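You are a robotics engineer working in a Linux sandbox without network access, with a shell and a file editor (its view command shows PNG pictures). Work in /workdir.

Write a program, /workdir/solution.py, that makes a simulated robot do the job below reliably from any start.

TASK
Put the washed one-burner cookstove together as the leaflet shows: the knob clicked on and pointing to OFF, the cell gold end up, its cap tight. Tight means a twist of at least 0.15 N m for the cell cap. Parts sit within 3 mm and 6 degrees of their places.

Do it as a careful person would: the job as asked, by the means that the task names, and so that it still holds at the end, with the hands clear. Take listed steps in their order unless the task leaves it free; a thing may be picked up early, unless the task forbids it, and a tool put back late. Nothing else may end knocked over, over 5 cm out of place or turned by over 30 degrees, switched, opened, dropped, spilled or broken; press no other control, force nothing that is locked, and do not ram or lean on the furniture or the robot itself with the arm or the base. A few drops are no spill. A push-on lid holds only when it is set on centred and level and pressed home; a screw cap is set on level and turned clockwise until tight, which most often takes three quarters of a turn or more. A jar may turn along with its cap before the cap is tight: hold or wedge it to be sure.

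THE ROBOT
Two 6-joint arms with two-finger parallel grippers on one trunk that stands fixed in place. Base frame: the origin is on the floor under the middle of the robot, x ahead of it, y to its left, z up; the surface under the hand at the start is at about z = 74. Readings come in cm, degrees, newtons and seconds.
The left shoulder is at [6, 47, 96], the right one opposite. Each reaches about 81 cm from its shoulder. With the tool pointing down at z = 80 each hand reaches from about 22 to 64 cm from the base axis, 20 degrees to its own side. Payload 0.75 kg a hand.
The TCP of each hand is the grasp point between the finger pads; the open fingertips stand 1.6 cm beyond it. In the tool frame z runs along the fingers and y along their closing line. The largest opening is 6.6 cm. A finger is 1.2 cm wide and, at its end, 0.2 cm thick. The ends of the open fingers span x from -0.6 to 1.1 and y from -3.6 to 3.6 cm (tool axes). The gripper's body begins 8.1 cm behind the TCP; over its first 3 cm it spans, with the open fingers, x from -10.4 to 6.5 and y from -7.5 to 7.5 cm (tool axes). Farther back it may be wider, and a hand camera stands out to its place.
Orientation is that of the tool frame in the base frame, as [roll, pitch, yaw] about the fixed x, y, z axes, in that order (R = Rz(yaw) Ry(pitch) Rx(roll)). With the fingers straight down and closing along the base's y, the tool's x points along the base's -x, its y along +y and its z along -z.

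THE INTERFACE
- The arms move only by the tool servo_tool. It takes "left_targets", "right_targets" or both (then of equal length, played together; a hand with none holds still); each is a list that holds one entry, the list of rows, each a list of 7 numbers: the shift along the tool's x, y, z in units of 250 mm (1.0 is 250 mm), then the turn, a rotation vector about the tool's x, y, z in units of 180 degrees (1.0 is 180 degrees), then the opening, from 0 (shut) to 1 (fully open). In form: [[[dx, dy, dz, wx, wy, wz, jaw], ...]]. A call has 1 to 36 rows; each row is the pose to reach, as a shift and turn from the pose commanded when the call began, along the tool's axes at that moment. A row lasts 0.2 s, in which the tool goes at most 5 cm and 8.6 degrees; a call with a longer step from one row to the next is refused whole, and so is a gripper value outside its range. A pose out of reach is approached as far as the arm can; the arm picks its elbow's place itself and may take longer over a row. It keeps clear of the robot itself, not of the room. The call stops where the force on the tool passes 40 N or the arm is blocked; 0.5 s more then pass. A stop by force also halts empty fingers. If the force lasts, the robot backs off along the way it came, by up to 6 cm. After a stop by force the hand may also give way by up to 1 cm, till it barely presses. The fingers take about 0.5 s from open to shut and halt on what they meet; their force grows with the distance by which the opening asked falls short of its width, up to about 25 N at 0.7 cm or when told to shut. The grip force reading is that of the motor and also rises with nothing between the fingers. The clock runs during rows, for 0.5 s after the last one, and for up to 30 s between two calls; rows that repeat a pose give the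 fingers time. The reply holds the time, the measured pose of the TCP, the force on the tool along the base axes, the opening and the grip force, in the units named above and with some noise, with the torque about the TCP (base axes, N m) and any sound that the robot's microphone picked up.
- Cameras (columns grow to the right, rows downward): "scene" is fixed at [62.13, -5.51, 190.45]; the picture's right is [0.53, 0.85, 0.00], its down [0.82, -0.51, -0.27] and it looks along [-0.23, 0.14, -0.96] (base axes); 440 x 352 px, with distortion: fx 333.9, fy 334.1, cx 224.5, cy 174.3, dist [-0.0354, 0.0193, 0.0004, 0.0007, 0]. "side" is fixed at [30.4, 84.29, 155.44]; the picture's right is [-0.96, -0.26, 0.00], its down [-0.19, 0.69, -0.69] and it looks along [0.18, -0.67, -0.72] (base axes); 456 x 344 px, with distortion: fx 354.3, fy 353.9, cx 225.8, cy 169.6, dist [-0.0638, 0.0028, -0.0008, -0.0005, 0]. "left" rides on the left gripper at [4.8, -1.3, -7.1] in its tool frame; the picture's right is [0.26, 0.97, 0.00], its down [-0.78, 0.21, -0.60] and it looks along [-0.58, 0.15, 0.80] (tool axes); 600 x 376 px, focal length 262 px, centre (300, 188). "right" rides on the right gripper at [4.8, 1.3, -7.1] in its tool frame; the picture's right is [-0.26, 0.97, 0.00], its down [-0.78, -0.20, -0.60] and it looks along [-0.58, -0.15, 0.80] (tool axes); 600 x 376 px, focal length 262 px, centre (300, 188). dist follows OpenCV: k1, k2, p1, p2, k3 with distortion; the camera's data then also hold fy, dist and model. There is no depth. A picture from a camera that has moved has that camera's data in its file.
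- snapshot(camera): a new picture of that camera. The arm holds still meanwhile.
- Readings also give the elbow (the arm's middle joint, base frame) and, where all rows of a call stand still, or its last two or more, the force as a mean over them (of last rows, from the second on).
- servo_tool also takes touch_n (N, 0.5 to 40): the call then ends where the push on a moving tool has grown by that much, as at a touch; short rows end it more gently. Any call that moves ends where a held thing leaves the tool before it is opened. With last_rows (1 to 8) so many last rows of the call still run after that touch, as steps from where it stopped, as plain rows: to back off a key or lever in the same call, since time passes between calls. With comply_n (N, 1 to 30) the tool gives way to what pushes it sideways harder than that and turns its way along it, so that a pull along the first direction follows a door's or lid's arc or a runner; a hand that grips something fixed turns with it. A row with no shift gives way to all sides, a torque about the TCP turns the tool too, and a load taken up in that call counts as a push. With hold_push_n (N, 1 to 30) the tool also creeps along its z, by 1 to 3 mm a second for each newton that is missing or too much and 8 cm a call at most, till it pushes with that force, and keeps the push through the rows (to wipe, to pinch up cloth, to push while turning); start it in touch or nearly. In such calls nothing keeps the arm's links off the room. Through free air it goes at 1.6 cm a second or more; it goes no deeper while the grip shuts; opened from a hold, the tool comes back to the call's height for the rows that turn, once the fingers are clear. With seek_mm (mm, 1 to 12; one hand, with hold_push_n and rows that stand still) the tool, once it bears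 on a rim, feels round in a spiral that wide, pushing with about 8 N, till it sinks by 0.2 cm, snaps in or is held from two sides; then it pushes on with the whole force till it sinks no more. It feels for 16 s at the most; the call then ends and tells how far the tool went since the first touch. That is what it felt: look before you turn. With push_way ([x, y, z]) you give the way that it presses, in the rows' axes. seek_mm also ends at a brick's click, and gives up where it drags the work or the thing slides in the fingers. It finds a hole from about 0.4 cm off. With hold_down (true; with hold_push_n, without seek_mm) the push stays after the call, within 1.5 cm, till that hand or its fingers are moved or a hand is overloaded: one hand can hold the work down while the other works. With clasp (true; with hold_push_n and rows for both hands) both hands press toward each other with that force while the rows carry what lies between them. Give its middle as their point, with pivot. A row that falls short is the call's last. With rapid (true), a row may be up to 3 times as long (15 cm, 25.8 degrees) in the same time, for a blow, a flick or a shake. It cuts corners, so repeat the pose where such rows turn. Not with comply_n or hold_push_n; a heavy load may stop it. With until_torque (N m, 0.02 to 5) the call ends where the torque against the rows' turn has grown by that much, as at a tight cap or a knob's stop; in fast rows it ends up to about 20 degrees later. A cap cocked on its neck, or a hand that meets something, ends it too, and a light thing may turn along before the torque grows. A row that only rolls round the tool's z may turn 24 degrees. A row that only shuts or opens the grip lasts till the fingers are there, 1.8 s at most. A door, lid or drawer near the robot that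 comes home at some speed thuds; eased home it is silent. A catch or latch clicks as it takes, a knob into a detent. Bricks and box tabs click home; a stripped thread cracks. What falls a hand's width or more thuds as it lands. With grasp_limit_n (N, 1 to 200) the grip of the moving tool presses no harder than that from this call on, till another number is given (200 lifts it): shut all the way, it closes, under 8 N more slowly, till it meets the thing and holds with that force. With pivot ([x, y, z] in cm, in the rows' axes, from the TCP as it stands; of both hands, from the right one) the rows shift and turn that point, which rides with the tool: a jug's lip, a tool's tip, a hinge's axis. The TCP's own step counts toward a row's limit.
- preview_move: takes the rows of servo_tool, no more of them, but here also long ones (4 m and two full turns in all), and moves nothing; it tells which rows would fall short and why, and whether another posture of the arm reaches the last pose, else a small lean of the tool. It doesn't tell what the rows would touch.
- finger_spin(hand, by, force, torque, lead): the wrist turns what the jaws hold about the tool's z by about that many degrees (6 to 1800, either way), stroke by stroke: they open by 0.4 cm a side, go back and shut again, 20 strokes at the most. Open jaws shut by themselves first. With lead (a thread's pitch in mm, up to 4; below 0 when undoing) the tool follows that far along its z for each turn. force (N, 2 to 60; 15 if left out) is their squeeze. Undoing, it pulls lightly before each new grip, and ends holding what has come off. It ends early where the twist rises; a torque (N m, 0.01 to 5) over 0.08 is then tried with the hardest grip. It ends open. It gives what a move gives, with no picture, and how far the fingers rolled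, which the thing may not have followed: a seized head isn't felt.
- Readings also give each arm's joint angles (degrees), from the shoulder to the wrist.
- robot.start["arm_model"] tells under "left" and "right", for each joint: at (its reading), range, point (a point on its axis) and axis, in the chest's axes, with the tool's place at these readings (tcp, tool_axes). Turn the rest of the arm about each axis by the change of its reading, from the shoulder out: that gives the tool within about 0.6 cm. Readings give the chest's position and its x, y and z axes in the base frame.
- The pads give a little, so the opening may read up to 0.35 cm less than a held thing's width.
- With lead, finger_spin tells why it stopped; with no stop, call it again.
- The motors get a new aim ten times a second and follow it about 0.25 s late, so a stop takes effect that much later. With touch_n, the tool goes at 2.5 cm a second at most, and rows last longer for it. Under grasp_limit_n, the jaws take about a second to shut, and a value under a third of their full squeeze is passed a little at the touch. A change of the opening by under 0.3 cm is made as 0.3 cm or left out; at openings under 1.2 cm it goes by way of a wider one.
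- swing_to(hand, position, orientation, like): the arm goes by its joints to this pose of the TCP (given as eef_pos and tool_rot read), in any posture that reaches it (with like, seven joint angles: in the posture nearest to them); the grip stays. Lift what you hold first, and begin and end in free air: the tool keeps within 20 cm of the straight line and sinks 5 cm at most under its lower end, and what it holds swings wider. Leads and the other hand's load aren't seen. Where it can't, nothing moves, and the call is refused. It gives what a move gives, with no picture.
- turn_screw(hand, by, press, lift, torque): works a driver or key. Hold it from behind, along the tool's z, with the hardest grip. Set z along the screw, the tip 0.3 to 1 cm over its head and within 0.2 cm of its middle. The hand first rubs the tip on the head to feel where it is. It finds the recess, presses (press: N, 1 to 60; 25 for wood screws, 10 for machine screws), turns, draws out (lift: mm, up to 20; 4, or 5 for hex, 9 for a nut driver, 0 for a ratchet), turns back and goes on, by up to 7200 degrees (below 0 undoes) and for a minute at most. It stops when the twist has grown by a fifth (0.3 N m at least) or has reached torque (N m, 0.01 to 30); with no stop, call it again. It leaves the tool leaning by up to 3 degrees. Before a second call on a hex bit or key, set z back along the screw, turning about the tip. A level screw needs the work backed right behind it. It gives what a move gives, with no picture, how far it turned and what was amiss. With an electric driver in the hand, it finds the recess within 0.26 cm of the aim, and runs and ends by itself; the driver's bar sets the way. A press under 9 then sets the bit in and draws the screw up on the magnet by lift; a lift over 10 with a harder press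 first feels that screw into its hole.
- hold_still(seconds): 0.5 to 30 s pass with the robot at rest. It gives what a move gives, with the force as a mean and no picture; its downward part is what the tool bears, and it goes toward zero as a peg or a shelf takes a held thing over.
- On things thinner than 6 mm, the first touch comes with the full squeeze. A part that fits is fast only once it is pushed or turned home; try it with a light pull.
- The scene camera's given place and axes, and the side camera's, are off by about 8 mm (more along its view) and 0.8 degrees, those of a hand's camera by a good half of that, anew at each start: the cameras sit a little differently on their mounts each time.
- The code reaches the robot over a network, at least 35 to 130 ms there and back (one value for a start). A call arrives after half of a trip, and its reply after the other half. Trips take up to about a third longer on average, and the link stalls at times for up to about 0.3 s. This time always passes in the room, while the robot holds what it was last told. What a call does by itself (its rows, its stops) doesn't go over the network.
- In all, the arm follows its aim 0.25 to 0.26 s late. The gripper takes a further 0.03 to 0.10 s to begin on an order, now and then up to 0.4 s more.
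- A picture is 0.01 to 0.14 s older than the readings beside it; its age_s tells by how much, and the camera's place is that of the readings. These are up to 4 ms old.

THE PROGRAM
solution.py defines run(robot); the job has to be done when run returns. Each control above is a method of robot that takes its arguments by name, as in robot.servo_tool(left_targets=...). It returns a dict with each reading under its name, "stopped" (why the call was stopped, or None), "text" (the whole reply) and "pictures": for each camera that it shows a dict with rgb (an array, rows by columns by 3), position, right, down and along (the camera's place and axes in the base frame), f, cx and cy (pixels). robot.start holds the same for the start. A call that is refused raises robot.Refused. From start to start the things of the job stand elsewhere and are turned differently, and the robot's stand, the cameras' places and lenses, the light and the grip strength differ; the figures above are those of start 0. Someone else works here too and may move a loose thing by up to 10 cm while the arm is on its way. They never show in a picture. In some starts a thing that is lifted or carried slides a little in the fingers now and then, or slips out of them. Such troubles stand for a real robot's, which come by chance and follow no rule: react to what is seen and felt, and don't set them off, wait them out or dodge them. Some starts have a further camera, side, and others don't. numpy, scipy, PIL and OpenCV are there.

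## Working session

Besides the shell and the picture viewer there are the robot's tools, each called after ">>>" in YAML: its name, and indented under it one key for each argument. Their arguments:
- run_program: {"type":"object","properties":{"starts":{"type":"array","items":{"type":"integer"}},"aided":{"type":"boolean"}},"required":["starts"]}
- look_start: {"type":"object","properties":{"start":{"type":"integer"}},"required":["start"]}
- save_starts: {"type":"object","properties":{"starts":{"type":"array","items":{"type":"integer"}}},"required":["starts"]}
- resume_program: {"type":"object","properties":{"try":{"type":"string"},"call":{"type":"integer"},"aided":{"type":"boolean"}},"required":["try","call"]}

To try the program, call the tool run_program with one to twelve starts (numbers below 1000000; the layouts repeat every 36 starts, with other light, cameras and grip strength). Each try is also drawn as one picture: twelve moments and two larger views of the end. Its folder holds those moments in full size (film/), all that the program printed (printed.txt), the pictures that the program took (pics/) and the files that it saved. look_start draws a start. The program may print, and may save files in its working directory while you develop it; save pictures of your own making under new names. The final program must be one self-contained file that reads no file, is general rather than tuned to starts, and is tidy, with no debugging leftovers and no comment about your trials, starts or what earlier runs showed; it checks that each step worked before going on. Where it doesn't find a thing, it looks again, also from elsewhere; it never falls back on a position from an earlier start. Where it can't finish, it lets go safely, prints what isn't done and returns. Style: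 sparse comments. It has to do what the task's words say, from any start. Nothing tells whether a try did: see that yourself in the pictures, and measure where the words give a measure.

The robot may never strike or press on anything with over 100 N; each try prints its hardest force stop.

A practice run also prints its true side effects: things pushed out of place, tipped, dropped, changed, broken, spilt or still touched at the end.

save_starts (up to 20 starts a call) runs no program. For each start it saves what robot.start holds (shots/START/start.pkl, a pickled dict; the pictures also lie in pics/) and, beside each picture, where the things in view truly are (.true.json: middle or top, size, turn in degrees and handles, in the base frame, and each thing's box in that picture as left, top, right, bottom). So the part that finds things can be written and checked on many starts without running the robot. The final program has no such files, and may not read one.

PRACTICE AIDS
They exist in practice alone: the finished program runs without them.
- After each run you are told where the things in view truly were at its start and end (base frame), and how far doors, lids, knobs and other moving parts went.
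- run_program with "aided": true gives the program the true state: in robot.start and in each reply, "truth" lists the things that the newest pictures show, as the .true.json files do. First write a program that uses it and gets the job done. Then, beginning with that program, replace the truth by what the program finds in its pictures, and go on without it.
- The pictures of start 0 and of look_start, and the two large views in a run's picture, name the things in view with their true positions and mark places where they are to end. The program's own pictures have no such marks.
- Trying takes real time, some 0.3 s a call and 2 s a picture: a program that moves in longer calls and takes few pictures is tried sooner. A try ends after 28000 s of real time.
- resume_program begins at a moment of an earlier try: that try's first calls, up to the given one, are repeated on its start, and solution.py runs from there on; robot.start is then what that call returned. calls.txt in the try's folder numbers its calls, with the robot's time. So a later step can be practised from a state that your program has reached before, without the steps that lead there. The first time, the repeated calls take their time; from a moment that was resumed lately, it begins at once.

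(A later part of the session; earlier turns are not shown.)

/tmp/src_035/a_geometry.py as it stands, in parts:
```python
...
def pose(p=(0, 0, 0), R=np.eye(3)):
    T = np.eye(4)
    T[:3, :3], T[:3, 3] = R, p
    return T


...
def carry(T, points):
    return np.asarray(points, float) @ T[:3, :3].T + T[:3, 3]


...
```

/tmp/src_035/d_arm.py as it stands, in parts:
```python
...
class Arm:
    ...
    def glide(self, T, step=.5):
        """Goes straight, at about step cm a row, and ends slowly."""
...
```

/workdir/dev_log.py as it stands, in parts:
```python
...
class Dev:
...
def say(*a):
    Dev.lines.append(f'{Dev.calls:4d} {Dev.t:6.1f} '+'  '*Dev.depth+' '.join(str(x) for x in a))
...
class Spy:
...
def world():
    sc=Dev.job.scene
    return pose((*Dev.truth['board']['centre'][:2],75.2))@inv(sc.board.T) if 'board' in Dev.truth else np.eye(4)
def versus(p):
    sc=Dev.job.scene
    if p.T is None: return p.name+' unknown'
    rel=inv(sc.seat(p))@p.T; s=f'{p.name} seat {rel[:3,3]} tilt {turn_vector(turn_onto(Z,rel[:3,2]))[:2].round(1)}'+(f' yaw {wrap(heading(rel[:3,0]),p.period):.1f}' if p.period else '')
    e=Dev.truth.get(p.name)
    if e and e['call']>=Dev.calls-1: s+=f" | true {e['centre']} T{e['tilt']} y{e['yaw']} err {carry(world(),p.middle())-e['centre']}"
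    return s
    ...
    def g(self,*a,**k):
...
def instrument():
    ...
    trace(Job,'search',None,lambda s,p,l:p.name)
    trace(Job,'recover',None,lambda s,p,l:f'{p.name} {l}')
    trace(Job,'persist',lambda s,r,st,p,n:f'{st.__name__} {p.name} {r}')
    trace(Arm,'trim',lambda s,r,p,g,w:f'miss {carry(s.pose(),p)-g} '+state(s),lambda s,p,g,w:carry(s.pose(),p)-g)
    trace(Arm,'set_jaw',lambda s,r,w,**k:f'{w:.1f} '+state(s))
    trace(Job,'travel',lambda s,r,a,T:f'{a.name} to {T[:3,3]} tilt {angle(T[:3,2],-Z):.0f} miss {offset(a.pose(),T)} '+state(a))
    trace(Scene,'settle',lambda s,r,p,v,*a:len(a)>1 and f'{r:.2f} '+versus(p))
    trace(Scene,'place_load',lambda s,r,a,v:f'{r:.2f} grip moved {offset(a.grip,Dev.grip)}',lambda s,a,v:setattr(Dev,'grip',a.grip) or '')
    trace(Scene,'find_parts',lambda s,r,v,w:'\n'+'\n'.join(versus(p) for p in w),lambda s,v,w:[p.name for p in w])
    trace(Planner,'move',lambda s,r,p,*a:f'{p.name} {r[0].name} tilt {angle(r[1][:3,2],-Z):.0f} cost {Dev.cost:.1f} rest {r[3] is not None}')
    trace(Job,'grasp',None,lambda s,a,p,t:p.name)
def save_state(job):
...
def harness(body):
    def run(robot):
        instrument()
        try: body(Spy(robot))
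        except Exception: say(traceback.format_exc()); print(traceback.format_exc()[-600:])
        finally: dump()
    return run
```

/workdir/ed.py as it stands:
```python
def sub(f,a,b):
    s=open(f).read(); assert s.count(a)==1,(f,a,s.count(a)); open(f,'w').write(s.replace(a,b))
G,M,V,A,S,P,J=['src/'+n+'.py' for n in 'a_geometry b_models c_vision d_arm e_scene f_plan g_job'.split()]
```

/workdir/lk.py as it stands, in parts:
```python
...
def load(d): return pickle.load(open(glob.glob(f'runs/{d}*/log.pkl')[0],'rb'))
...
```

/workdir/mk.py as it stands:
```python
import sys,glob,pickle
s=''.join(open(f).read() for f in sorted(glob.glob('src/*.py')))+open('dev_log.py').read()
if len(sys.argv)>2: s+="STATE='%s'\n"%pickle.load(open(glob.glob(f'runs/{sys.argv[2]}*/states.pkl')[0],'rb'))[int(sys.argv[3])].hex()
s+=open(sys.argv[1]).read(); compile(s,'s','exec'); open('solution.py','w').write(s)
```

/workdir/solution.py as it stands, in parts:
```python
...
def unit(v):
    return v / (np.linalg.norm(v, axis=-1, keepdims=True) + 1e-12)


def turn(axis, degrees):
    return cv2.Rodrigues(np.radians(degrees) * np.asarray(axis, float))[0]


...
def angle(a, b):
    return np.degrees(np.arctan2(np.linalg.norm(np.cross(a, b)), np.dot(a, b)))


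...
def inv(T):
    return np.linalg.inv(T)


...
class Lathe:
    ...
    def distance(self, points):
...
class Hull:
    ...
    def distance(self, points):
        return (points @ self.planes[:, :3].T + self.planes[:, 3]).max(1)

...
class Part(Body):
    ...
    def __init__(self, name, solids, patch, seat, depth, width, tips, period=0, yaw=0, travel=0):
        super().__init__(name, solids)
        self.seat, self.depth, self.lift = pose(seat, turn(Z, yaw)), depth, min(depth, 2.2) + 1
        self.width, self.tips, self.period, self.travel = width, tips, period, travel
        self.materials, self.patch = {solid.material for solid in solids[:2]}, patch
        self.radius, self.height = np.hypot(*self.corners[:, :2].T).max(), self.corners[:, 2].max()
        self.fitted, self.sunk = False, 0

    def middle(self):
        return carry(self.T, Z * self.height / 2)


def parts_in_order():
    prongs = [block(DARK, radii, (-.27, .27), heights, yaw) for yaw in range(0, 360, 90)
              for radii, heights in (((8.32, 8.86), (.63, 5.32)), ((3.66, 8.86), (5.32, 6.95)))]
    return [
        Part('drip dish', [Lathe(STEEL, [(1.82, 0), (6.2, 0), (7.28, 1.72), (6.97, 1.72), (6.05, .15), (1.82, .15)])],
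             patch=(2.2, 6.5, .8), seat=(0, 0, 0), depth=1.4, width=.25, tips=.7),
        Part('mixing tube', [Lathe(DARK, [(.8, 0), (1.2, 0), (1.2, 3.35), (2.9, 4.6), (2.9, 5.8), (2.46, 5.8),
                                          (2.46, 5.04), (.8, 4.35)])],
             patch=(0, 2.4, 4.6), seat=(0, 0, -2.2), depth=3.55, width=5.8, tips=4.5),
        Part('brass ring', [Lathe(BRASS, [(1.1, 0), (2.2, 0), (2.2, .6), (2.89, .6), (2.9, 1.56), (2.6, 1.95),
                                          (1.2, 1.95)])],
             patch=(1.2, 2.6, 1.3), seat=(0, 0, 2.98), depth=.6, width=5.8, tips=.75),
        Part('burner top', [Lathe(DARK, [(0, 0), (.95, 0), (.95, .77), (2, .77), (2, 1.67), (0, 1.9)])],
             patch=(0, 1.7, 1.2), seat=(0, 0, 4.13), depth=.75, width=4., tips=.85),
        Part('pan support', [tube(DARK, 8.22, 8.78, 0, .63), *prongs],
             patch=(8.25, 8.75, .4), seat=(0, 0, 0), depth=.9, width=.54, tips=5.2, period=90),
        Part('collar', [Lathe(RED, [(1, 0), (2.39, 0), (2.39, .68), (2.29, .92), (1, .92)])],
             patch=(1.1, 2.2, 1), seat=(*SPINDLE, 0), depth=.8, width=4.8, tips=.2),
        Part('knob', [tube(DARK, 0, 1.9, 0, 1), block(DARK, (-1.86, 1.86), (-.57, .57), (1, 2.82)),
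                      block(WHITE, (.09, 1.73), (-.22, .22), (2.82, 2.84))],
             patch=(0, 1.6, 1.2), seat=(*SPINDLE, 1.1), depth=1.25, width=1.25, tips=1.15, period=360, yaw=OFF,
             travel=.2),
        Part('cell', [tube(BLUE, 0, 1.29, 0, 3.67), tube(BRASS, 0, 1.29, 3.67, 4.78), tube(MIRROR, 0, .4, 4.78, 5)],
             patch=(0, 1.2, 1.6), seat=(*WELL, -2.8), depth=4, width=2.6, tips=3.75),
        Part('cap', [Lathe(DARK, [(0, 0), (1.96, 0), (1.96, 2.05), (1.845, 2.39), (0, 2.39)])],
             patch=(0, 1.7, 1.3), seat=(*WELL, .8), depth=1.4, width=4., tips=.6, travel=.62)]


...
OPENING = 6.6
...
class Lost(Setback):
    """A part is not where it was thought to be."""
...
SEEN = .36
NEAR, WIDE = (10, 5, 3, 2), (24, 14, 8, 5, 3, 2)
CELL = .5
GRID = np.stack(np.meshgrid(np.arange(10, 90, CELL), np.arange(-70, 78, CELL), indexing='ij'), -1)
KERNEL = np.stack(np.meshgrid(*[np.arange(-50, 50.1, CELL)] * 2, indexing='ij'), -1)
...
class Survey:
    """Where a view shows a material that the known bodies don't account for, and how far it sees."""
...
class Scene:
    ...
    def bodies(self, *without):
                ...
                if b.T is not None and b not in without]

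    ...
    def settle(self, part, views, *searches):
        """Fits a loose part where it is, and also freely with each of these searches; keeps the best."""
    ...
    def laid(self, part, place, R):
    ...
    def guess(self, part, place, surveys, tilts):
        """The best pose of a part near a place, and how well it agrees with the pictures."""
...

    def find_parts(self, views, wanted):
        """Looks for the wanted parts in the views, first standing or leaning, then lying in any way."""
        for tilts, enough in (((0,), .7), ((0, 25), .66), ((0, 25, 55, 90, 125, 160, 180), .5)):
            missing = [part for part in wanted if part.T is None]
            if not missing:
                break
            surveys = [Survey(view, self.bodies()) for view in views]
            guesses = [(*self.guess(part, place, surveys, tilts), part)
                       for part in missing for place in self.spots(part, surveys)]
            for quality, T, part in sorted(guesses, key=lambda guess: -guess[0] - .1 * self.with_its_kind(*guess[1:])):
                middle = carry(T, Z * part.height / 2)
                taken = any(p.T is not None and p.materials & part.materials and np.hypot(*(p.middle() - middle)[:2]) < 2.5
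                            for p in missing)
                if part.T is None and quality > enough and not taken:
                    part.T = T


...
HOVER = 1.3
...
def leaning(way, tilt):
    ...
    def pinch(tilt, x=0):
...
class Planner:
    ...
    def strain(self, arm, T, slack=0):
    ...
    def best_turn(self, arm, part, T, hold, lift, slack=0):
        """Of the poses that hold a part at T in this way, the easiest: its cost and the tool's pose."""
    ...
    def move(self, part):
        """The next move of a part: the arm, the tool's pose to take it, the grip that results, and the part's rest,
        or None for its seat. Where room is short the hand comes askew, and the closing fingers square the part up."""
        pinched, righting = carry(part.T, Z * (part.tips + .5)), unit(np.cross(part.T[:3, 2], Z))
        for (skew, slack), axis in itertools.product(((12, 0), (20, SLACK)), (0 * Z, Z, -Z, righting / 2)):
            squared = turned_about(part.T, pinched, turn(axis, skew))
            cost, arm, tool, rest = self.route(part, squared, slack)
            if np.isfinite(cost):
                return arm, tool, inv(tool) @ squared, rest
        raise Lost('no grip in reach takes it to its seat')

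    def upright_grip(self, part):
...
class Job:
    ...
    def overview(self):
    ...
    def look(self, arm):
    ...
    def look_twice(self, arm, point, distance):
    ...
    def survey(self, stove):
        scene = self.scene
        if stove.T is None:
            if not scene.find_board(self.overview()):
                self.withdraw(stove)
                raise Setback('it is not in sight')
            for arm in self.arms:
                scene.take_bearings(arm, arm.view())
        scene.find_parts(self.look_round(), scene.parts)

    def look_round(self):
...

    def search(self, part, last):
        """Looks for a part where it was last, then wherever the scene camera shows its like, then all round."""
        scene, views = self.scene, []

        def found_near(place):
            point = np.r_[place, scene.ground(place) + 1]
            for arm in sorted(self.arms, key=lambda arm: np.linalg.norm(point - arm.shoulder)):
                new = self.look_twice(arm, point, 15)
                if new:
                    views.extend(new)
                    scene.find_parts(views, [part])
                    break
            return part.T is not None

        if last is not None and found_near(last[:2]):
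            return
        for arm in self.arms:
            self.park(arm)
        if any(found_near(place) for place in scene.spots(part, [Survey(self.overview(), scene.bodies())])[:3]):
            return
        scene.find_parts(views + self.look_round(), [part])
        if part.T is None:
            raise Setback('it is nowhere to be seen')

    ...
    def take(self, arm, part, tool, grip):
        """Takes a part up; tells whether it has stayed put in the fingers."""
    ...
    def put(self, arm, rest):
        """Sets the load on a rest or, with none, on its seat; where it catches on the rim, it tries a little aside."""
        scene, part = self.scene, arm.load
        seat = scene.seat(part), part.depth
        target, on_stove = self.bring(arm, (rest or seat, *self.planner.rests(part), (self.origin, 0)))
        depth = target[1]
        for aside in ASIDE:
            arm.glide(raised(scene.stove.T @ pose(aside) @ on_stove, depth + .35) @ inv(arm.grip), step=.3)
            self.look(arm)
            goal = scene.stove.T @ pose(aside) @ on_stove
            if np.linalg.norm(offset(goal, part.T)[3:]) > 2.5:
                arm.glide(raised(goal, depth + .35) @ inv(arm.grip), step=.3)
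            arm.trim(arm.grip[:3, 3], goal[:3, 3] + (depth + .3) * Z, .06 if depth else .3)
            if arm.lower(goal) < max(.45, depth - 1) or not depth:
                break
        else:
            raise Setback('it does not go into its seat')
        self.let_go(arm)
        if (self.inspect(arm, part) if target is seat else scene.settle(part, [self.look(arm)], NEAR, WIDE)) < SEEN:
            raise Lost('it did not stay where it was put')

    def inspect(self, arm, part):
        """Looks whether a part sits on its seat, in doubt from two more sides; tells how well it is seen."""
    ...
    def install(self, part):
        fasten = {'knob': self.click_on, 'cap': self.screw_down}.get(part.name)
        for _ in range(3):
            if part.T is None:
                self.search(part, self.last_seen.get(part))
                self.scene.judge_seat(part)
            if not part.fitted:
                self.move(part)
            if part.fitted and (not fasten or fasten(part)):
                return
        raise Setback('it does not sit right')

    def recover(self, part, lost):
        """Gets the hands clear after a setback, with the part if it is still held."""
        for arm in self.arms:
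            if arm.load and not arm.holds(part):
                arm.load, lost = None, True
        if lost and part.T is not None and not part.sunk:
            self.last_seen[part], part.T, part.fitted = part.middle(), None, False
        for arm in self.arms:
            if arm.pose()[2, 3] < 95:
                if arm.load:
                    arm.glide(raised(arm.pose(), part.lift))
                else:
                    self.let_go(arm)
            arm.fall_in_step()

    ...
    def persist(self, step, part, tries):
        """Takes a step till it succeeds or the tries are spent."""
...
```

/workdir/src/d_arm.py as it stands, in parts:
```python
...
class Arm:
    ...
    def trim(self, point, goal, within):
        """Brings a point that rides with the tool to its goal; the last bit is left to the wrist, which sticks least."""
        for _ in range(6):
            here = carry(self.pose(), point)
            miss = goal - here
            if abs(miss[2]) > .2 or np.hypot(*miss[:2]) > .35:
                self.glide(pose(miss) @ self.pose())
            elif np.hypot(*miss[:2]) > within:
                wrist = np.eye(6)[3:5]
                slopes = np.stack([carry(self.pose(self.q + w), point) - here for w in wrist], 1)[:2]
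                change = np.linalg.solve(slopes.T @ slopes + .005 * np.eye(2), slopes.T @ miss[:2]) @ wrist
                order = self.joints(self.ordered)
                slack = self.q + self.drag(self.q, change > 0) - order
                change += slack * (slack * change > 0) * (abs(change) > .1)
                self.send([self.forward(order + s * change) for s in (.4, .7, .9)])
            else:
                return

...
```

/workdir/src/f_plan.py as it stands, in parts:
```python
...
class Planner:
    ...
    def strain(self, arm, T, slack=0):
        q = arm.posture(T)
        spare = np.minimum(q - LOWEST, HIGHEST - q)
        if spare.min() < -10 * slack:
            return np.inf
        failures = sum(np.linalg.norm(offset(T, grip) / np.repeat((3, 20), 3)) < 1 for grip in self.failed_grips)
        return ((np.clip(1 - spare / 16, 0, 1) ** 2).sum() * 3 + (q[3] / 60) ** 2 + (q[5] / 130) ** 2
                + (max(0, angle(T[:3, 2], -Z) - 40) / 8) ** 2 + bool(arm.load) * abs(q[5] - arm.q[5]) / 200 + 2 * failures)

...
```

```bash
cd /workdir && python3 -c "
from ed import *
sub(J,'max(.45, depth - 1)','max(.45, .6 * depth)')
sub(P,'tilt / 3,','tilt / 4,')
"; python3 -c "
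import pickle,numpy as np,glob
np.set_printoptions(suppress=True,precision=0,linewidth=200)
for d in sorted(glob.glob('runs/029*')+glob.glob('runs/03*')):
    try: S=pickle.load(open(d+'/sends.pkl','rb'))
    except: continue
    bad=[(s['call'],s['load'],s['orders'][-1][1:3]) for s in S if 'glide' in s['by'] and (s['orders'][-1][1]>66 or s['orders'][-1][2]<27)]
    if bad: print(d,len(bad),bad[:3])
"
```

```text
runs/029_start11 3 [(219, 'pan support', array([60., 26.])), (220, 'pan support', array([62., 21.])), (221, 'pan support', array([66., 13.]))]
runs/029_start18 1 [(95, 'mixing tube', array([59., 23.]))]
runs/029_start33 2 [(82, 'drip dish', array([66., 27.])), (432, None, array([60., 23.]))]
runs/030_start123 1 [(99, 'mixing tube', array([58., 26.]))]
runs/030_start125 3 [(201, 'pan support', array([59., 26.])), (202, 'pan support', array([60., 24.])), (203, 'pan support', array([63., 19.]))]
runs/032_start29 2 [(126, 'brass ring', array([59., 27.])), (127, 'brass ring', array([60., 26.]))]
runs/032_start31 1 [(353, None, array([61., 24.]))]
runs/033_start149 1 [(244, 'knob', array([60., 26.]))]
runs/033_start160 12 [(93, 'mixing tube', array([56., 26.])), (147, 'burner top', array([60., 24.])), (149, 'burner top', array([64., 14.]))]
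runs/033_start161 4 [(174, 'pan support', array([60., 25.])), (175, 'pan support', array([60., 24.])), (176, 'pan support', array([61., 22.]))]
runs/033_start165 2 [(125, 'brass ring', array([60., 26.])), (126, 'brass ring', array([60., 26.]))]
runs/035_start186 5 [(225, 'pan support', array([60., 27.])), (226, 'pan support', array([63., 21.])), (227, 'pan support', array([67., 12.]))]
runs/035_start191 4 [(277, 'pan support', array([59., 27.])), (278, 'pan support', array([62., 20.])), (279, 'pan support', array([66., 12.]))]
runs/035_start193 14 [(94, 'mixing tube', array([63., 22.])), (96, 'mixing tube', array([67., 15.])), (97, 'mixing tube', array([67., 13.]))]
runs/035_start200 10 [(65, 'drip dish', array([69., 20.])), (67, 'drip dish', array([72., 12.])), (68, 'drip dish', array([64., 26.]))]
runs/035_start213 117 [(77, 'drip dish', array([67., 24.])), (78, 'drip dish', array([68., 21.])), (79, 'drip dish', array([68., 23.]))]
```

```bash
cd /workdir && awk '$1>=268 && $1<=284' runs/035_start191/log.txt | sed -E 's/ +/ /g' | cut -c1-190; awk '$1>=86 && $1<=112' runs/035_start193/log.txt | grep -v place_load| sed -E 's/ +/ /g' | cut -c1-190; awk '$1>=143 && $1<=156' runs/033_start160/log.txt | grep -v place_load| sed -E 's/ +/ /g' | cut -c1-190
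```

```text
 268 455.5 set_jaw 0.0 lag [ 0.18 -0.23 1.42] F [-1. 3. -1.] w 0.55 load [-1.27 1.04 5.94]
 268 455.5 travel left to [55.48 3.99 95.9 ] tilt 34 miss [-0.26 0. -0.59 -0.03 1.14 0.2 ] lag [ 0.18 -0.23 1.42] F [-1. 3. -1.] w 0.55 load [-1.27 1.04 5.94]
 269 455.5 place_load 0.83 grip moved [ 0. -0.01 0. 0.13 0.11 0.07]
 269 455.5 look #57 left q [-51. 51. 36. 30. 72. -50.] cam 0.85 [ 0.03 -0.06 -0.01 -0.04 -0.27 -0.04] pan support seat [-1.2 0.97 5.95] tilt [-0.1 1. ] yaw -0.1 | true [59.0, 4.0, 91.6] T1 y
 271 459.0 set_jaw 0.0 lag [ 0.19 -0.23 1.45] F [ 3. -3. 1.] w 0.55 load [-0.36 -0.04 1.51]
 271 459.0 travel left to [56.34 2.96 91.47] tilt 34 miss [-0.24 -0.05 -0.61 -0.06 0.93 0.11] lag [ 0.19 -0.23 1.45] F [ 3. -3. 1.] w 0.55 load [-0.36 -0.04 1.51]
 272 459.0 place_load 0.84 grip moved [ 0. -0. -0. 0.03 0.02 0. ]
 272 459.0 look #58 left q [-51. 57. 33. 30. 69. -52.] cam 0.88 [ 0.02 -0.02 0.04 -0.08 -0.06 -0.03] pan support seat [-0.34 -0.06 1.55] tilt [-0.2 0.9] yaw -0.1 | true [59.9, 2.9, 87.2] T1 
 273 461.2 glide miss [-0.15 0.03 -0.62 0.08 0.78 -0.09] lag [ 0.14 -0.3 4.21] F [ 16. -20. -4.] w 0.55 load [-0.25 0.04 0.57]
 274 461.2 place_load 0.80 grip moved [-0.07 -0.01 -0. 0.03 -0.54 -0.01]
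 274 461.2 look #59 left q [-51. 57. 35. 31. 67. -53.] cam 0.87 [-0.01 -0.03 -0.02 0. -0. -0.06] pan support seat [-0.21 0.01 0.59] tilt [0.1 0.2] yaw -0.3 | true [60.0, 3.0, 86.3] T1 y180.0
 274 461.2 > trim [-0.2 0. -0.61]
 275 463.6 glide miss [-0.09 0.05 -0.66 0.3 0.61 -0.02] lag [ 0.35 -0.04 1.54] F [-14. 17. -4.] w 0.55 load [-0.17 0.09 0.49]
 276 465.0 glide miss [-0.1 0.08 -0.7 0.19 0.41 -0.15] lag [ 0.4 -0.05 1.85] F [-14. 17. -5.] w 0.55 load [-0.16 0.1 0.47]
 277 466.5 glide miss [-0.06 0.1 -0.72 0.86 0.45 -0.19] lag [ 0.35 -0.04 1.9 ] F [ 0. 0. -3.] w 0.55 load [-0.12 0.2 0.44]
 278 467.9 glide miss [-0.08 0.09 -0.49 0.23 0.52 0.01] lag [ 0.14 -0.28 1.91] F [-12. 16. -5.] w 0.55 load [-0.15 0.13 0.67]
 279 469.4 glide miss [-0.14 0.12 -0.73 0.15 0.42 0.34] lag [0.41 0.04 2.27] F [ 6. -7. -1.] w 0.55 load [-0.21 0.17 0.44]
 280 470.9 glide miss [-0.08 0.13 -0.52 -0.43 -0.15 0.1 ] lag [ 0.44 -0.09 6.41] F [ 12. -15. -8.] w 0.55 load [-0.07 0.09 0.69]
 280 470.9 trim miss [-0.06 0.09 -0.51] lag [ 0.44 -0.09 6.41] F [ 12. -15. -8.] w 0.55 load [-0.07 0.09 0.69]
 280 470.9 > lower 
 281 472.9 glide miss [-0.08 -0.03 0.11 -0.09 0.61 0.16] lag [ 0.17 -0.32 4.1 ] F [ 11. -12. -4.] w 0.55 load [-0.17 -0.02 0.04]
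 282 474.5 glide miss [-0.03 -0.1 0.44 -0.4 -0.18 0. ] lag [ 0.18 -0.27 3.84] F [ 15. -18. 0.] w 0.55 load [-0.01 -0.14 -0.01]
 283 475.9 relax lag [ 0.35 -0.27 2.9 ] F [-10. 13. -6.] w 0.55 load [-0.07 -0.06 0.06]
 283 475.9 lower left -0.01
 284 477.3 set_jaw 2.0 lag [ 0.31 -0.27 2.74] F [ 1. -2. 1.] w 2.07
 86 146.9 glide miss [-0.01 0.02 -0. -0.1 -0.08 0.16] lag [ 0.83 -0.62 2.47] F [-0. 1. -4.] w 6.60
 86 146.9 trim miss [-0.01 0.02 -0. ] lag [ 0.83 -0.62 2.47] F [-0. 1. -4.] w 6.60
 87 148.2 set_jaw 0.0 lag [ 0.89 -0.56 2.42] F [-0. -0. 0.] w 5.71
 88 150.4 glide miss [-0.13 0.01 -0.32 -0.01 0.4 0.22] lag [ 0.8 -0.48 2.76] F [-1. 2. -7.] w 5.71 load [-4.08 40.82 -1.91]
 89 150.4 look #21 left q [ -30. 42. 76. 31. 81. -126.] cam 0.53 [ 0.01 0.02 0.03 0.03 -0.09 0.15] mixing tube seat [-4.04 40.48 -1.71] tilt [-0.8 -0. ] | true [51.1, 33.5, 81.0] T0 y16.0 er
 92 161.2 set_jaw 0.0 lag [ 0.1 -0.27 1.83] F [-14. 16. -3.] w 5.71 load [-0.11 0.07 4.16]
 92 161.2 travel left to [55.66 -7.16 90.96] tilt 41 miss [-0.05 0.01 -0.69 0.56 0.57 0.1 ] lag [ 0.1 -0.27 1.83] F [-14. 16. -3.] w 5.71 load [-0.11 0.07 4.16]
 93 161.2 look #22 left q [-48. 61. 28. 1. 49. -3.] cam 0.80 [-0.07 0.19 -0.22 -0.01 0.11 0.44] mixing tube seat [-0.17 0.23 4.01] tilt [-0.1 -0.1] | true [54.9, -6.7, 87.0] T0 y-114.0 err [
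 94 162.9 glide miss [-0.05 0.2 -0.38 0.41 0.13 0.08] lag [ 0.26 -0.2 1.53] F [-14. 15. -1.] w 5.71 load [-0.06 0.24 3.52]
 95 162.9 look #23 left q [-48. 63. 25. 0. 50. -3.] cam 0.78 [-0.16 -0.02 0.02 -0. 0.07 -0.06] mixing tube seat [-0.26 0.23 3.54] tilt [0.4 0.2] | true [54.9, -6.7, 86.5] T1 y-115.0 err [ 0.
 95 162.9 > trim [-0.26 0.23 -0.31]
 96 164.5 glide miss [ 0.04 0.25 -0.32 0.4 0.16 -0.11] lag [ 0.13 -0.22 1.28] F [-10. 10. 0.] w 5.71 load [0.02 0.3 3.53]
 97 165.6 glide miss [-0.02 0.26 -0.31 0.02 0.1 0.06] lag [-0.09 -0.48 3.08] F [ 4. -3. 0.] w 5.71 load [-0.02 0.26 3.54]
 98 166.9 glide miss [-0.25 0.22 0.31 0.04 -0.21 -0.1 ] lag [ 0.26 -0.44 3.13] F [ 2. -2. -2.] w 5.71 load [-0.23 0.23 4.16]
 99 168.0 glide miss [ 0.07 -0. 0.51 -0.65 -0.76 -0.23] lag [ 0.11 -0.4 1.95] F [-8. 10. -1.] w 5.71 load [ 0.15 -0.07 4.36]
 100 169.4 glide miss [-0.16 0.06 -0.29 0.75 0.36 -0.15] lag [ 0.2 -0.25 4.24] F [ 2. -2. -3.] w 5.71 load [-0.19 0.14 3.55]
 101 170.8 glide miss [-0.04 0.12 -0.04 0.21 0.23 -0.16] lag [ 0.2 -0.09 1.12] F [-5. 5. 1.] w 5.71 load [-0.07 0.14 3.81]
 101 170.8 trim miss [-0.07 0.14 -0.04] lag [ 0.2 -0.09 1.12] F [-5. 5. 1.] w 5.71 load [-0.07 0.14 3.81]
 101 170.8 > lower 
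 102 172.3 glide miss [-0.07 -0.11 0.42 0.06 -0.3 -0.01] lag [0.39 0.07 3.68] F [ 13. -14. 0.] w 5.71 load [-0.04 -0.1 3.53]
 103 174.2 glide miss [-0.02 -0.11 0.87 -0.27 -0.55 0.05] lag [0.34 0. 3.15] F [ 4. -6. 1.] w 5.71 load [ 0.03 -0.14 3.5 ]
 104 175.3 relax lag [ 0.13 -0.2 2.39] F [ 7. -8. 3.] w 5.71 load [ 0.06 -0.12 3.5 ]
 104 175.3 lower left 3.50
 105 176.7 glide miss [ 0.06 0.15 -0.39 0.39 0.35 0.29] lag [ 0.2 -0.18 1.49] F [-7. 7. -0.] w 5.71 load [0.02 0.19 3.51]
 106 176.7 look #24 left q [-48. 65. 21. 0. 53. -3.] cam 0.79 [-0.28 -0.06 -0.02 -0.09 0.34 -0.13] mixing tube seat [-0.55 0.38 3.55] tilt [3. 3.3] | true [54.7, -6.7, 86.5] T4 y-115.0 err [
 107 178.8 glide miss [-0.13 0.05 -0.4 0.4 0.3 0.01] lag [ 0.38 -0.1 4. ] F [ 16. -18. 0.] w 5.71 load [-0.16 0.09 3.5 ]
 107 178.8 > trim [-0.17 0.09 -0.35]
 108 180.0 glide miss [-0.01 0.01 -0.42 0.24 0.31 0.02] lag [ 0.34 -0.13 1.7 ] F [-14. 15. -2.] w 5.71 load [-0.05 0.03 3.43]
 109 181.2 glide miss [ 0.01 0.08 -0.35 0.23 0.31 0.1 ] lag [ 0.31 -0.19 1.8 ] F [-15. 16. -2.] w 5.71 load [-0.02 0.1 3.5 ]
 110 182.3 glide miss [ 0.07 0.09 -0.19 0.21 0.19 0.09] lag [ 0.02 -0.42 1.78] F [-15. 17. -3.] w 5.71 load [0.05 0.11 3.66]
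 112 184.6 glide miss [-0.03 0.05 -0.13 -0.01 0.3 -0.09] lag [ 0.36 -0.21 2.38] F [-13. 13. -2.] w 5.71 load [-0.06 0.05 3.72]
 143 230.3 set_jaw 0.0 lag [ 0.16 -0.21 1.1 ] F [-17. 14. -3.] w 3.88 load [-0.03 0.01 2.03]
 143 230.3 travel left to [61.5 8.85 91.03] tilt 23 miss [-0.02 0.01 -0.02 0.03 0.17 0.09] lag [ 0.16 -0.21 1.1 ] F [-17. 14. -3.] w 3.88 load [-0.03 0.01 2.03]
 144 230.3 look #32 left q [-37. 57. 29. 2. 69. -7.] cam 0.75 [-0.08 -0.03 0.01 -0.21 0.13 0.41] burner top seat [-0.09 -0.02 2. ] tilt [-0.5 0. ] | true [60.0, 8.0, 89.3] T1 y-27.0 err [-0.
 145 232.8 glide miss [-0.22 0.11 -0.36 0.37 0.69 -0.01] lag [ 0.24 -0.16 0.86] F [-10. 8. 1.] w 3.88 load [-0.25 0.12 0.74]
 146 232.8 look #33 left q [-37. 58. 30. 2. 69. -7.] cam 0.71 [-0.04 -0.04 -0.01 0.03 0.01 -0.11] burner top seat [-0.3 0.1 0.73] tilt [0.4 0.7] | true [59.9, 8.1, 88.0] T2 y-28.0 err [-0.13
 146 232.8 > trim [-0.3 0.1 -0.32]
 147 234.9 glide miss [ 0.03 -0.07 -0.07 0.14 0.03 -0.26] lag [0.26 0.11 1.09] F [-9. 7. -1.] w 3.88 load [ 0.03 -0.06 0.98]
 149 237.3 glide miss [ 0.1 0.07 -0.3 0.21 -0.02 -0.09] lag [-0. -0.28 1.47] F [ 1. -0. 0.] w 3.88 load [0.1 0.08 0.75]
 150 238.5 glide miss [-0.12 0.21 -0.33 0.45 0.54 -0.1 ] lag [ 0.04 -0.34 3.39] F [ 1. 0. -1.] w 3.88 load [-0.14 0.23 0.72]
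 151 239.6 glide miss [-0.16 0.2 0.16 -0.23 -0.22 0.06] lag [ 0.16 -0.37 3.82] F [-2. 1. -4.] w 3.88 load [-0.15 0.19 1.21]
 152 240.8 trim miss [ 0.12 -0.18 0.51] lag [ 0.25 -0.38 3.67] F [-2. 1. -2.] w 3.88 load [ 0.12 -0.18 1.56]
 152 240.8 > lower 
 153 242.4 glide miss [-0.14 0.14 0.15 0.12 0.1 -0.27] lag [ 0.5 -0.16 3.84] F [ 20. -14. 1.] w 3.88 load [-0.14 0.14 1.01]
 154 244.0 glide miss [ 0.23 -0.16 0.99 -0.44 -0.74 -0.01] lag [ 0.09 -0.27 1.19] F [-17. 13. -3.] w 3.88 load [ 0.27 -0.18 1.31]
 155 245.8 glide miss [-0.01 0.01 0.17 0.04 -0.09 0.02] lag [ 0.21 -0.33 3.69] F [ 20. -13. 0.] w 3.88 load [-0.01 0.01 0.57]
 156 247.4 glide miss [ 0.02 0.04 0.09 -0.08 -0.15 0.35] lag [ 0.33 -0.08 2.18] F [ 9. -6. 2.] w 3.88 load [ 0.03 0.04 -0.04]
```

```bash
cd /workdir && for r in 025 029 030 032 033; do python3 st.py $r; done | grep -oE "(tube|ring| top|port|llar|knob|cell|cap) [lr][0-9]+R" | sed -E 's/ [lr][0-9]+R//' | sort | uniq -c; cat > e2.py <<'E'
from ed import *
sub(A,'''        for _ in range(6):
            here = carry(self.pose(), point)
''','''        R = self.pose()[:3, :3]
        for _ in range(6):
            here = carry(self.pose(), point)
''')
sub(A,'self.glide(pose(miss) @ self.pose())','self.glide(pose(goal - R @ point, R))')
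sub(P,'''        return ((np.clip(1 - spare / 16, 0, 1) ** 2).sum() * 3 + (q[3] / 60) ** 2 + (q[5] / 130) ** 2
''','''        return ((np.clip(1 - spare / 16, 0, 1) ** 2).sum() * 3 + max(0, 38 - q[2]) / 3 + (q[3] / 60) ** 2 + (q[5] / 130) ** 2
''')
E
python3 e2.py
```

```text
      1  top
     12 knob
      2 llar
      3 port
      1 ring
```

```bash
cd /workdir && cat > e3.py <<'E'
from ed import *
sub(P,'''        pinched, righting = carry(part.T, Z * (part.tips + .5)), unit(np.cross(part.T[:3, 2], Z))
''','''        pinched, righting = carry(part.T, Z * (part.tips + .5)), unit(np.cross(part.T[:3, 2], Z))
        part.width = part.waist
''')
sub(P,'''        raise Lost('no grip in reach takes it to its seat')
''','''        return self.roll(part)

    def clearings(self, part):
        points = carry(self.scene.board.T, list(itertools.product((-9, 0), (-28, 28, 48), (0,))))
        gaps = [body.distance(points, 5.) for body in self.scene.bodies(part, self.scene.board, self.scene.bench)]
        return points[np.min(gaps, axis=0) > 4, :2]

    def roll(self, part):
        """A move that takes an overturned part by its rim and sets it down as near upright as the hand can lean."""
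        part.width, places, options = 2 * part.radius, self.clearings(part), []
        for arm, spin, tilt in itertools.product(self.arms, range(0, part.period or 1, 90), range(-175, 180, 10)):
            hold = pose(R=turn(Z, spin)) @ pinch(part, tilt)
            cost, tool = self.best_turn(arm, part, part.T, hold, part.lift)
            if tool is not None and part.width < OPENING:
                for place, way, lean in itertools.product(places, range(0, 360, 30), (-45, 45, 55)):
                    rest = self.scene.laid(part, place, leaning(way, lean) @ hold[:3, :3].T)
                    gain = angle(part.T[:3, 2], Z) - angle(rest[:3, 2], Z)
                    if gain > 40:
                        options.append((cost + self.strain(arm, rest @ hold) - gain / 2, arm, tool, hold, rest))
        for cost, arm, tool, hold, rest in sorted(options, key=lambda option: option[0]):
            if np.isfinite(cost) and np.isfinite(self.best_turn(arm, part, rest, hold, HOVER)[0]):
                return arm, tool, inv(hold), (rest, 0)
        raise Lost('no grip in reach takes it')
''')
sub(M,'''        self.width, self.tips, self.period, self.travel = width, tips, period, travel
''','''        self.waist, self.width, self.tips, self.period, self.travel = width, width, tips, period, travel
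''')
sub(M,'''[(0, 0), (1.96, 0), (1.96, 2.05), (1.845, 2.39), (0, 2.39)])],''','''[(0, 2.1), (1.7, 2.1), (1.7, 0), (1.96, 0), (1.96, 2.05), (1.845, 2.39), (0, 2.39)])],''')
sub(J,'''        if (self.inspect(arm, part) if target is seat else scene.settle(part, [self.look(arm)], NEAR, WIDE)) < SEEN:
''','''        if angle(target[0][:3, 2], Z) > 5:
            self.forget(part)
        elif (self.inspect(arm, part) if target is seat else scene.settle(part, [self.look(arm)], NEAR, WIDE)) < SEEN:
''')
sub(J,'''            self.last_seen[part], part.T, part.fitted = part.middle(), None, False
''','''            self.forget(part)
''')
sub(J,'''    def search(self, part, last):''','''    def forget(self, part):
        self.last_seen[part], part.T, part.fitted = part.middle(), None, False

    def search(self, part, last):''')
sub(J,'''        for _ in range(3):
            if part.T is None:''','''        for _ in range(4):
            if part.T is None:''')
E
python3 e3.py; cat > dev_flip.py <<'E'
import inspect as _i, textwrap as _t
def cheat_search(job,part):
    sc=job.scene; job.overview(); e=Dev.truth[part.name]; point=carry(inv(world()),e['centre']); part.T=None
    for arm in sorted(job.arms, key=lambda arm: np.linalg.norm(point - arm.shoulder)):
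        views=job.look_twice(arm,point,15)
        if views: break
    e=Dev.truth[part.name]; point=carry(inv(world()),e['centre'])
    sv=[Survey(v,sc.bodies()) for v in views]
    gs=[sc.guess(part,point[:2],sv,(t,)) for t in (0,25,55,90,125,160,180)]
    say('DATA',part.name,len(Dev.looks)-len(views),len(Dev.looks)-1,e['tilt'],[(round(q,2),round(angle(T[:3,2],Z))) for q,T in gs])
    part.T=max(gs,key=lambda g:g[0]-abs(angle(g[1][:3,2],Z)-e['tilt'])/50)[1]; say(versus(part))
def flip(job,part):
    for _ in range(3):
        if part.T is None: cheat_search(job,part)
        if angle(part.T[:3,2],Z)>130: return
        global SIGN; SIGN=-1
        try: arm,tool,grip,rest=job.planner.roll(part)
        finally: SIGN=1
        say('flip',part.name,arm.name,angle(tool[:3,2],-Z),angle(rest[0][:3,2],Z),rest[0][:3,3])
        job.take(arm,part,tool,grip); job.put(arm,rest)
    if part.T is None: cheat_search(job,part)
SIGN=1
def body(robot):
    job=Job(robot); job.survey(job.scene.stove)
    for p in job.scene.parts:
        if p.name not in ('drip dish','pan support','cell'):
            job.persist(lambda p:flip(job,p),p,3)
            if p.T is not None: job.forget(p)
        if not job.persist(job.install,p,8): break
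run=harness(body)
E
cat > mkf.sh <<'E'
python3 mk.py dev_flip.py $@; sed -i 's/gain = angle(part.T\[:3, 2\], Z) - angle(rest\[:3, 2\], Z)/gain = SIGN * (angle(part.T[:3, 2], Z) - angle(rest[:3, 2], Z))/' solution.py
E
cat > e4.py <<'E'
from ed import *
sub(S,'''    def find_parts(self, views, wanted):
        """Looks for the wanted parts in the views, first standing or leaning, then lying in any way."""
        for tilts, enough in (((0,), .7), ((0, 25), .66), ((0, 25, 55, 90, 125, 160, 180), .5)):
''','''    def find_parts(self, views, wanted, stages=(ANY_WAY,)):
        """Looks for the wanted parts in the views; a stage gives the tilts to try and the agreement to ask for."""
        for tilts, enough in stages:
''')
sub(S,'''CELL = .5
''','''STANDING, LEANING, ANY_WAY = ((0,), .7), ((0, 25), .66), ((0, 25, 55, 90, 125, 160, 180), .5)
CELL = .5
''')
sub(J,'scene.find_parts(self.look_round(), scene.parts)','scene.find_parts(self.look_round(), scene.parts, (STANDING, LEANING, ANY_WAY))')
sub('dev_log.py',"lambda s,r,v,w:'\\n'+'\\n'.join(versus(p) for p in w),lambda s,v,w:","lambda s,r,v,w,*a:'\\n'+'\\n'.join(versus(p) for p in w),lambda s,v,w,*a:")
E
python3 e4.py; sed -i 's/^            if p.T is not None: job.forget(p)$/            pass/' dev_flip.py; sed -i 's/^SIGN=1$/SIGN=1\nJob.search=lambda job,part,last:cheat_search(job,part)/' dev_flip.py; bash mkf.sh; grep -c SIGN solution.py
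```

```text
4
```

>>> run_program:
  starts: [24,29,4]
  aided: true

```text
start 24: the program ran to its end; ended at 1677 s after 867 calls; force stops 1, the hardest at 40 N; side effects: none; picture: runs/036_start24/film.png
truly, at the start (base frame, cm): drip dish middle [55.5, -26.3, 76.0], turned -96.0 degrees; mixing tube middle [34.0, 17.5, 78.1], turned -90.0 degrees; brass burner ring middle [34.4, 40.8, 75.6], turned 56.0 degrees; burner top middle [46.0, 38.8, 76.1], turned -89.0 degrees; pan support middle [50.5, 24.0, 78.7], turned -90.0 degrees; knob collar middle [38.5, -22.0, 76.3], turned -90.0 degrees; igniter cell middle [30.6, -45.5, 76.5], turned -127.0 degrees; burner knob middle [27.4, -8.7, 76.1], turned -154.0 degrees; cell cap middle [43.8, -42.7, 76.4], turned -54.0 degrees; one-burner stove body middle [46.2, -3.3, 79.9], turned -90.0 degrees; burner parts board middle [45.0, -2.0, 75.7], turned -90.0 degrees
truly, at the end (base frame, cm): drip dish middle [50.4, -2.0, 83.0], turned -92.0 degrees; mixing tube middle [50.3, -2.0, 82.9], turned -14.0 degrees; brass burner ring middle [50.4, -2.0, 86.1], turned 7.0 degrees; burner top middle [50.4, -2.0, 87.2], turned 33.0 degrees; pan support middle [50.4, -2.0, 85.7], turned 180.0 degrees; knob collar middle [36.3, 4.5, 82.6], turned 92.0 degrees; igniter cell middle [36.3, -9.5, 81.9], turned -83.0 degrees; burner knob middle [36.3, 4.5, 84.5], turned -90.0 degrees; cell cap middle [36.3, -9.5, 83.6], turned -145.0 degrees; one-burner stove body middle [46.3, -3.2, 79.9], turned -90.0 degrees; burner parts board middle [45.0, -2.0, 75.7], turned -90.0 degrees; burner leaflet middle [76.0, -12.1, 87.3], turned -93.0 degrees
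brass ring: it is not where it was seen
brass ring: it is not where it was seen
brass ring: it is not where it was seen
brass ring: it is not where it was seen
brass ring: it is not where it was seen
brass ring: stopped in row 10 (left hand): the force on the tool passed its limit at 40 N (the readings are from after the stop); the commanded pose is now the measured one
brass ring: it is not where it was seen
burner top: it needs another grip
collar: it is not where it was seen
knob: the fingers did not close on it
knob: the fingers did not close on it
knob: the fingers did not close on it

start 29: the program ran to its end; ended at 1690 s after 933 calls; force stops 0; side effects: none; picture: runs/036_start29/film.png
truly, at the start (base frame, cm): drip dish middle [57.0, -21.5, 76.0], turned -90.0 degrees; mixing tube middle [33.8, 20.8, 78.1], turned -122.0 degrees; brass burner ring middle [40.5, 47.3, 75.0], turned -144.0 degrees; burner top middle [36.5, 33.0, 76.1], turned 6.0 degrees; pan support middle [55.5, 29.0, 78.7], turned -90.0 degrees; knob collar middle [43.5, -17.0, 76.3], turned -90.0 degrees; igniter cell middle [34.1, -12.8, 77.7], turned 147.0 degrees; burner knob middle [45.2, -40.6, 75.4], turned 170.0 degrees; cell cap middle [36.4, -32.4, 76.4], turned -124.0 degrees; one-burner stove body middle [51.2, 1.8, 79.9], turned -90.0 degrees; burner parts board middle [50.0, 3.0, 75.7], turned -90.0 degrees
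truly, at the end (base frame, cm): drip dish middle [55.3, 3.1, 83.0], turned -104.0 degrees; mixing tube middle [55.3, 3.0, 82.9], turned -60.0 degrees; brass burner ring middle [55.3, 2.9, 86.1], turned 158.0 degrees; burner top middle [55.4, 2.9, 87.2], turned -49.0 degrees; pan support middle [55.2, 2.9, 85.7], turned -90.0 degrees; knob collar middle [41.3, 9.5, 82.6], turned -138.0 degrees; igniter cell middle [41.3, -4.5, 81.9], turned 150.0 degrees; burner knob middle [41.2, 9.5, 84.5], turned -89.0 degrees; cell cap middle [41.3, -4.5, 83.6], turned 95.0 degrees; one-burner stove body middle [51.2, 1.7, 79.9], turned -90.0 degrees; burner parts board middle [50.0, 3.0, 75.7], turned -90.0 degrees; burner leaflet middle [82.5, 0.6, 87.3], turned -84.0 degrees
cap: it needs another grip
cap: it needs another grip

start 4: the program ran to its end; ended at 1607 s after 912 calls; force stops 1, the hardest at 40 N; side effects: none; picture: runs/036_start4/film.png
truly, at the start (base frame, cm): drip dish middle [59.6, -34.1, 76.0], turned 85.0 degrees; mixing tube middle [39.0, 12.5, 78.1], turned -90.0 degrees; brass burner ring middle [34.4, 27.2, 76.2], turned 48.0 degrees; burner top middle [43.0, 32.1, 76.1], turned 74.0 degrees; pan support middle [55.5, 19.0, 78.7], turned -90.0 degrees; knob collar middle [43.5, -27.0, 76.3], turned -90.0 degrees; igniter cell middle [36.1, -36.0, 77.7], turned 117.0 degrees; burner knob middle [45.8, -35.8, 76.6], turned 3.0 degrees; cell cap middle [33.6, -29.3, 76.4], turned 81.0 degrees; one-burner stove body middle [51.2, -8.2, 79.9], turned -90.0 degrees; burner parts board middle [50.0, -7.0, 75.7], turned -90.0 degrees
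truly, at the end (base frame, cm): drip dish middle [55.3, -6.8, 83.0], turned 135.0 degrees; mixing tube middle [55.3, -6.9, 82.9], turned 78.0 degrees; brass burner ring middle [55.3, -6.8, 86.1], turned -149.0 degrees; burner top middle [55.4, -6.8, 87.2], turned -68.0 degrees; pan support middle [55.1, -6.9, 85.7], turned 179.0 degrees; knob collar middle [41.3, -0.4, 82.6], turned -47.0 degrees; igniter cell middle [41.3, -14.3, 81.9], turned 147.0 degrees; burner knob middle [41.3, -0.4, 84.5], turned -90.0 degrees; cell cap middle [41.3, -14.4, 83.6], turned -87.0 degrees; one-burner stove body middle [51.3, -8.1, 79.9], turned -90.0 degrees; burner parts board middle [50.1, -6.9, 75.7], turned -90.0 degrees
drip dish: it is not where it was seen
collar: no grip in reach takes it
collar: no grip in reach takes it
collar: no grip in reach takes it
knob: stopped in row 6 (right hand): the force on the tool passed its limit at 40 N (the readings are from after the stop); the commanded pose is now the measured one
knob: it is not where it was seen
```

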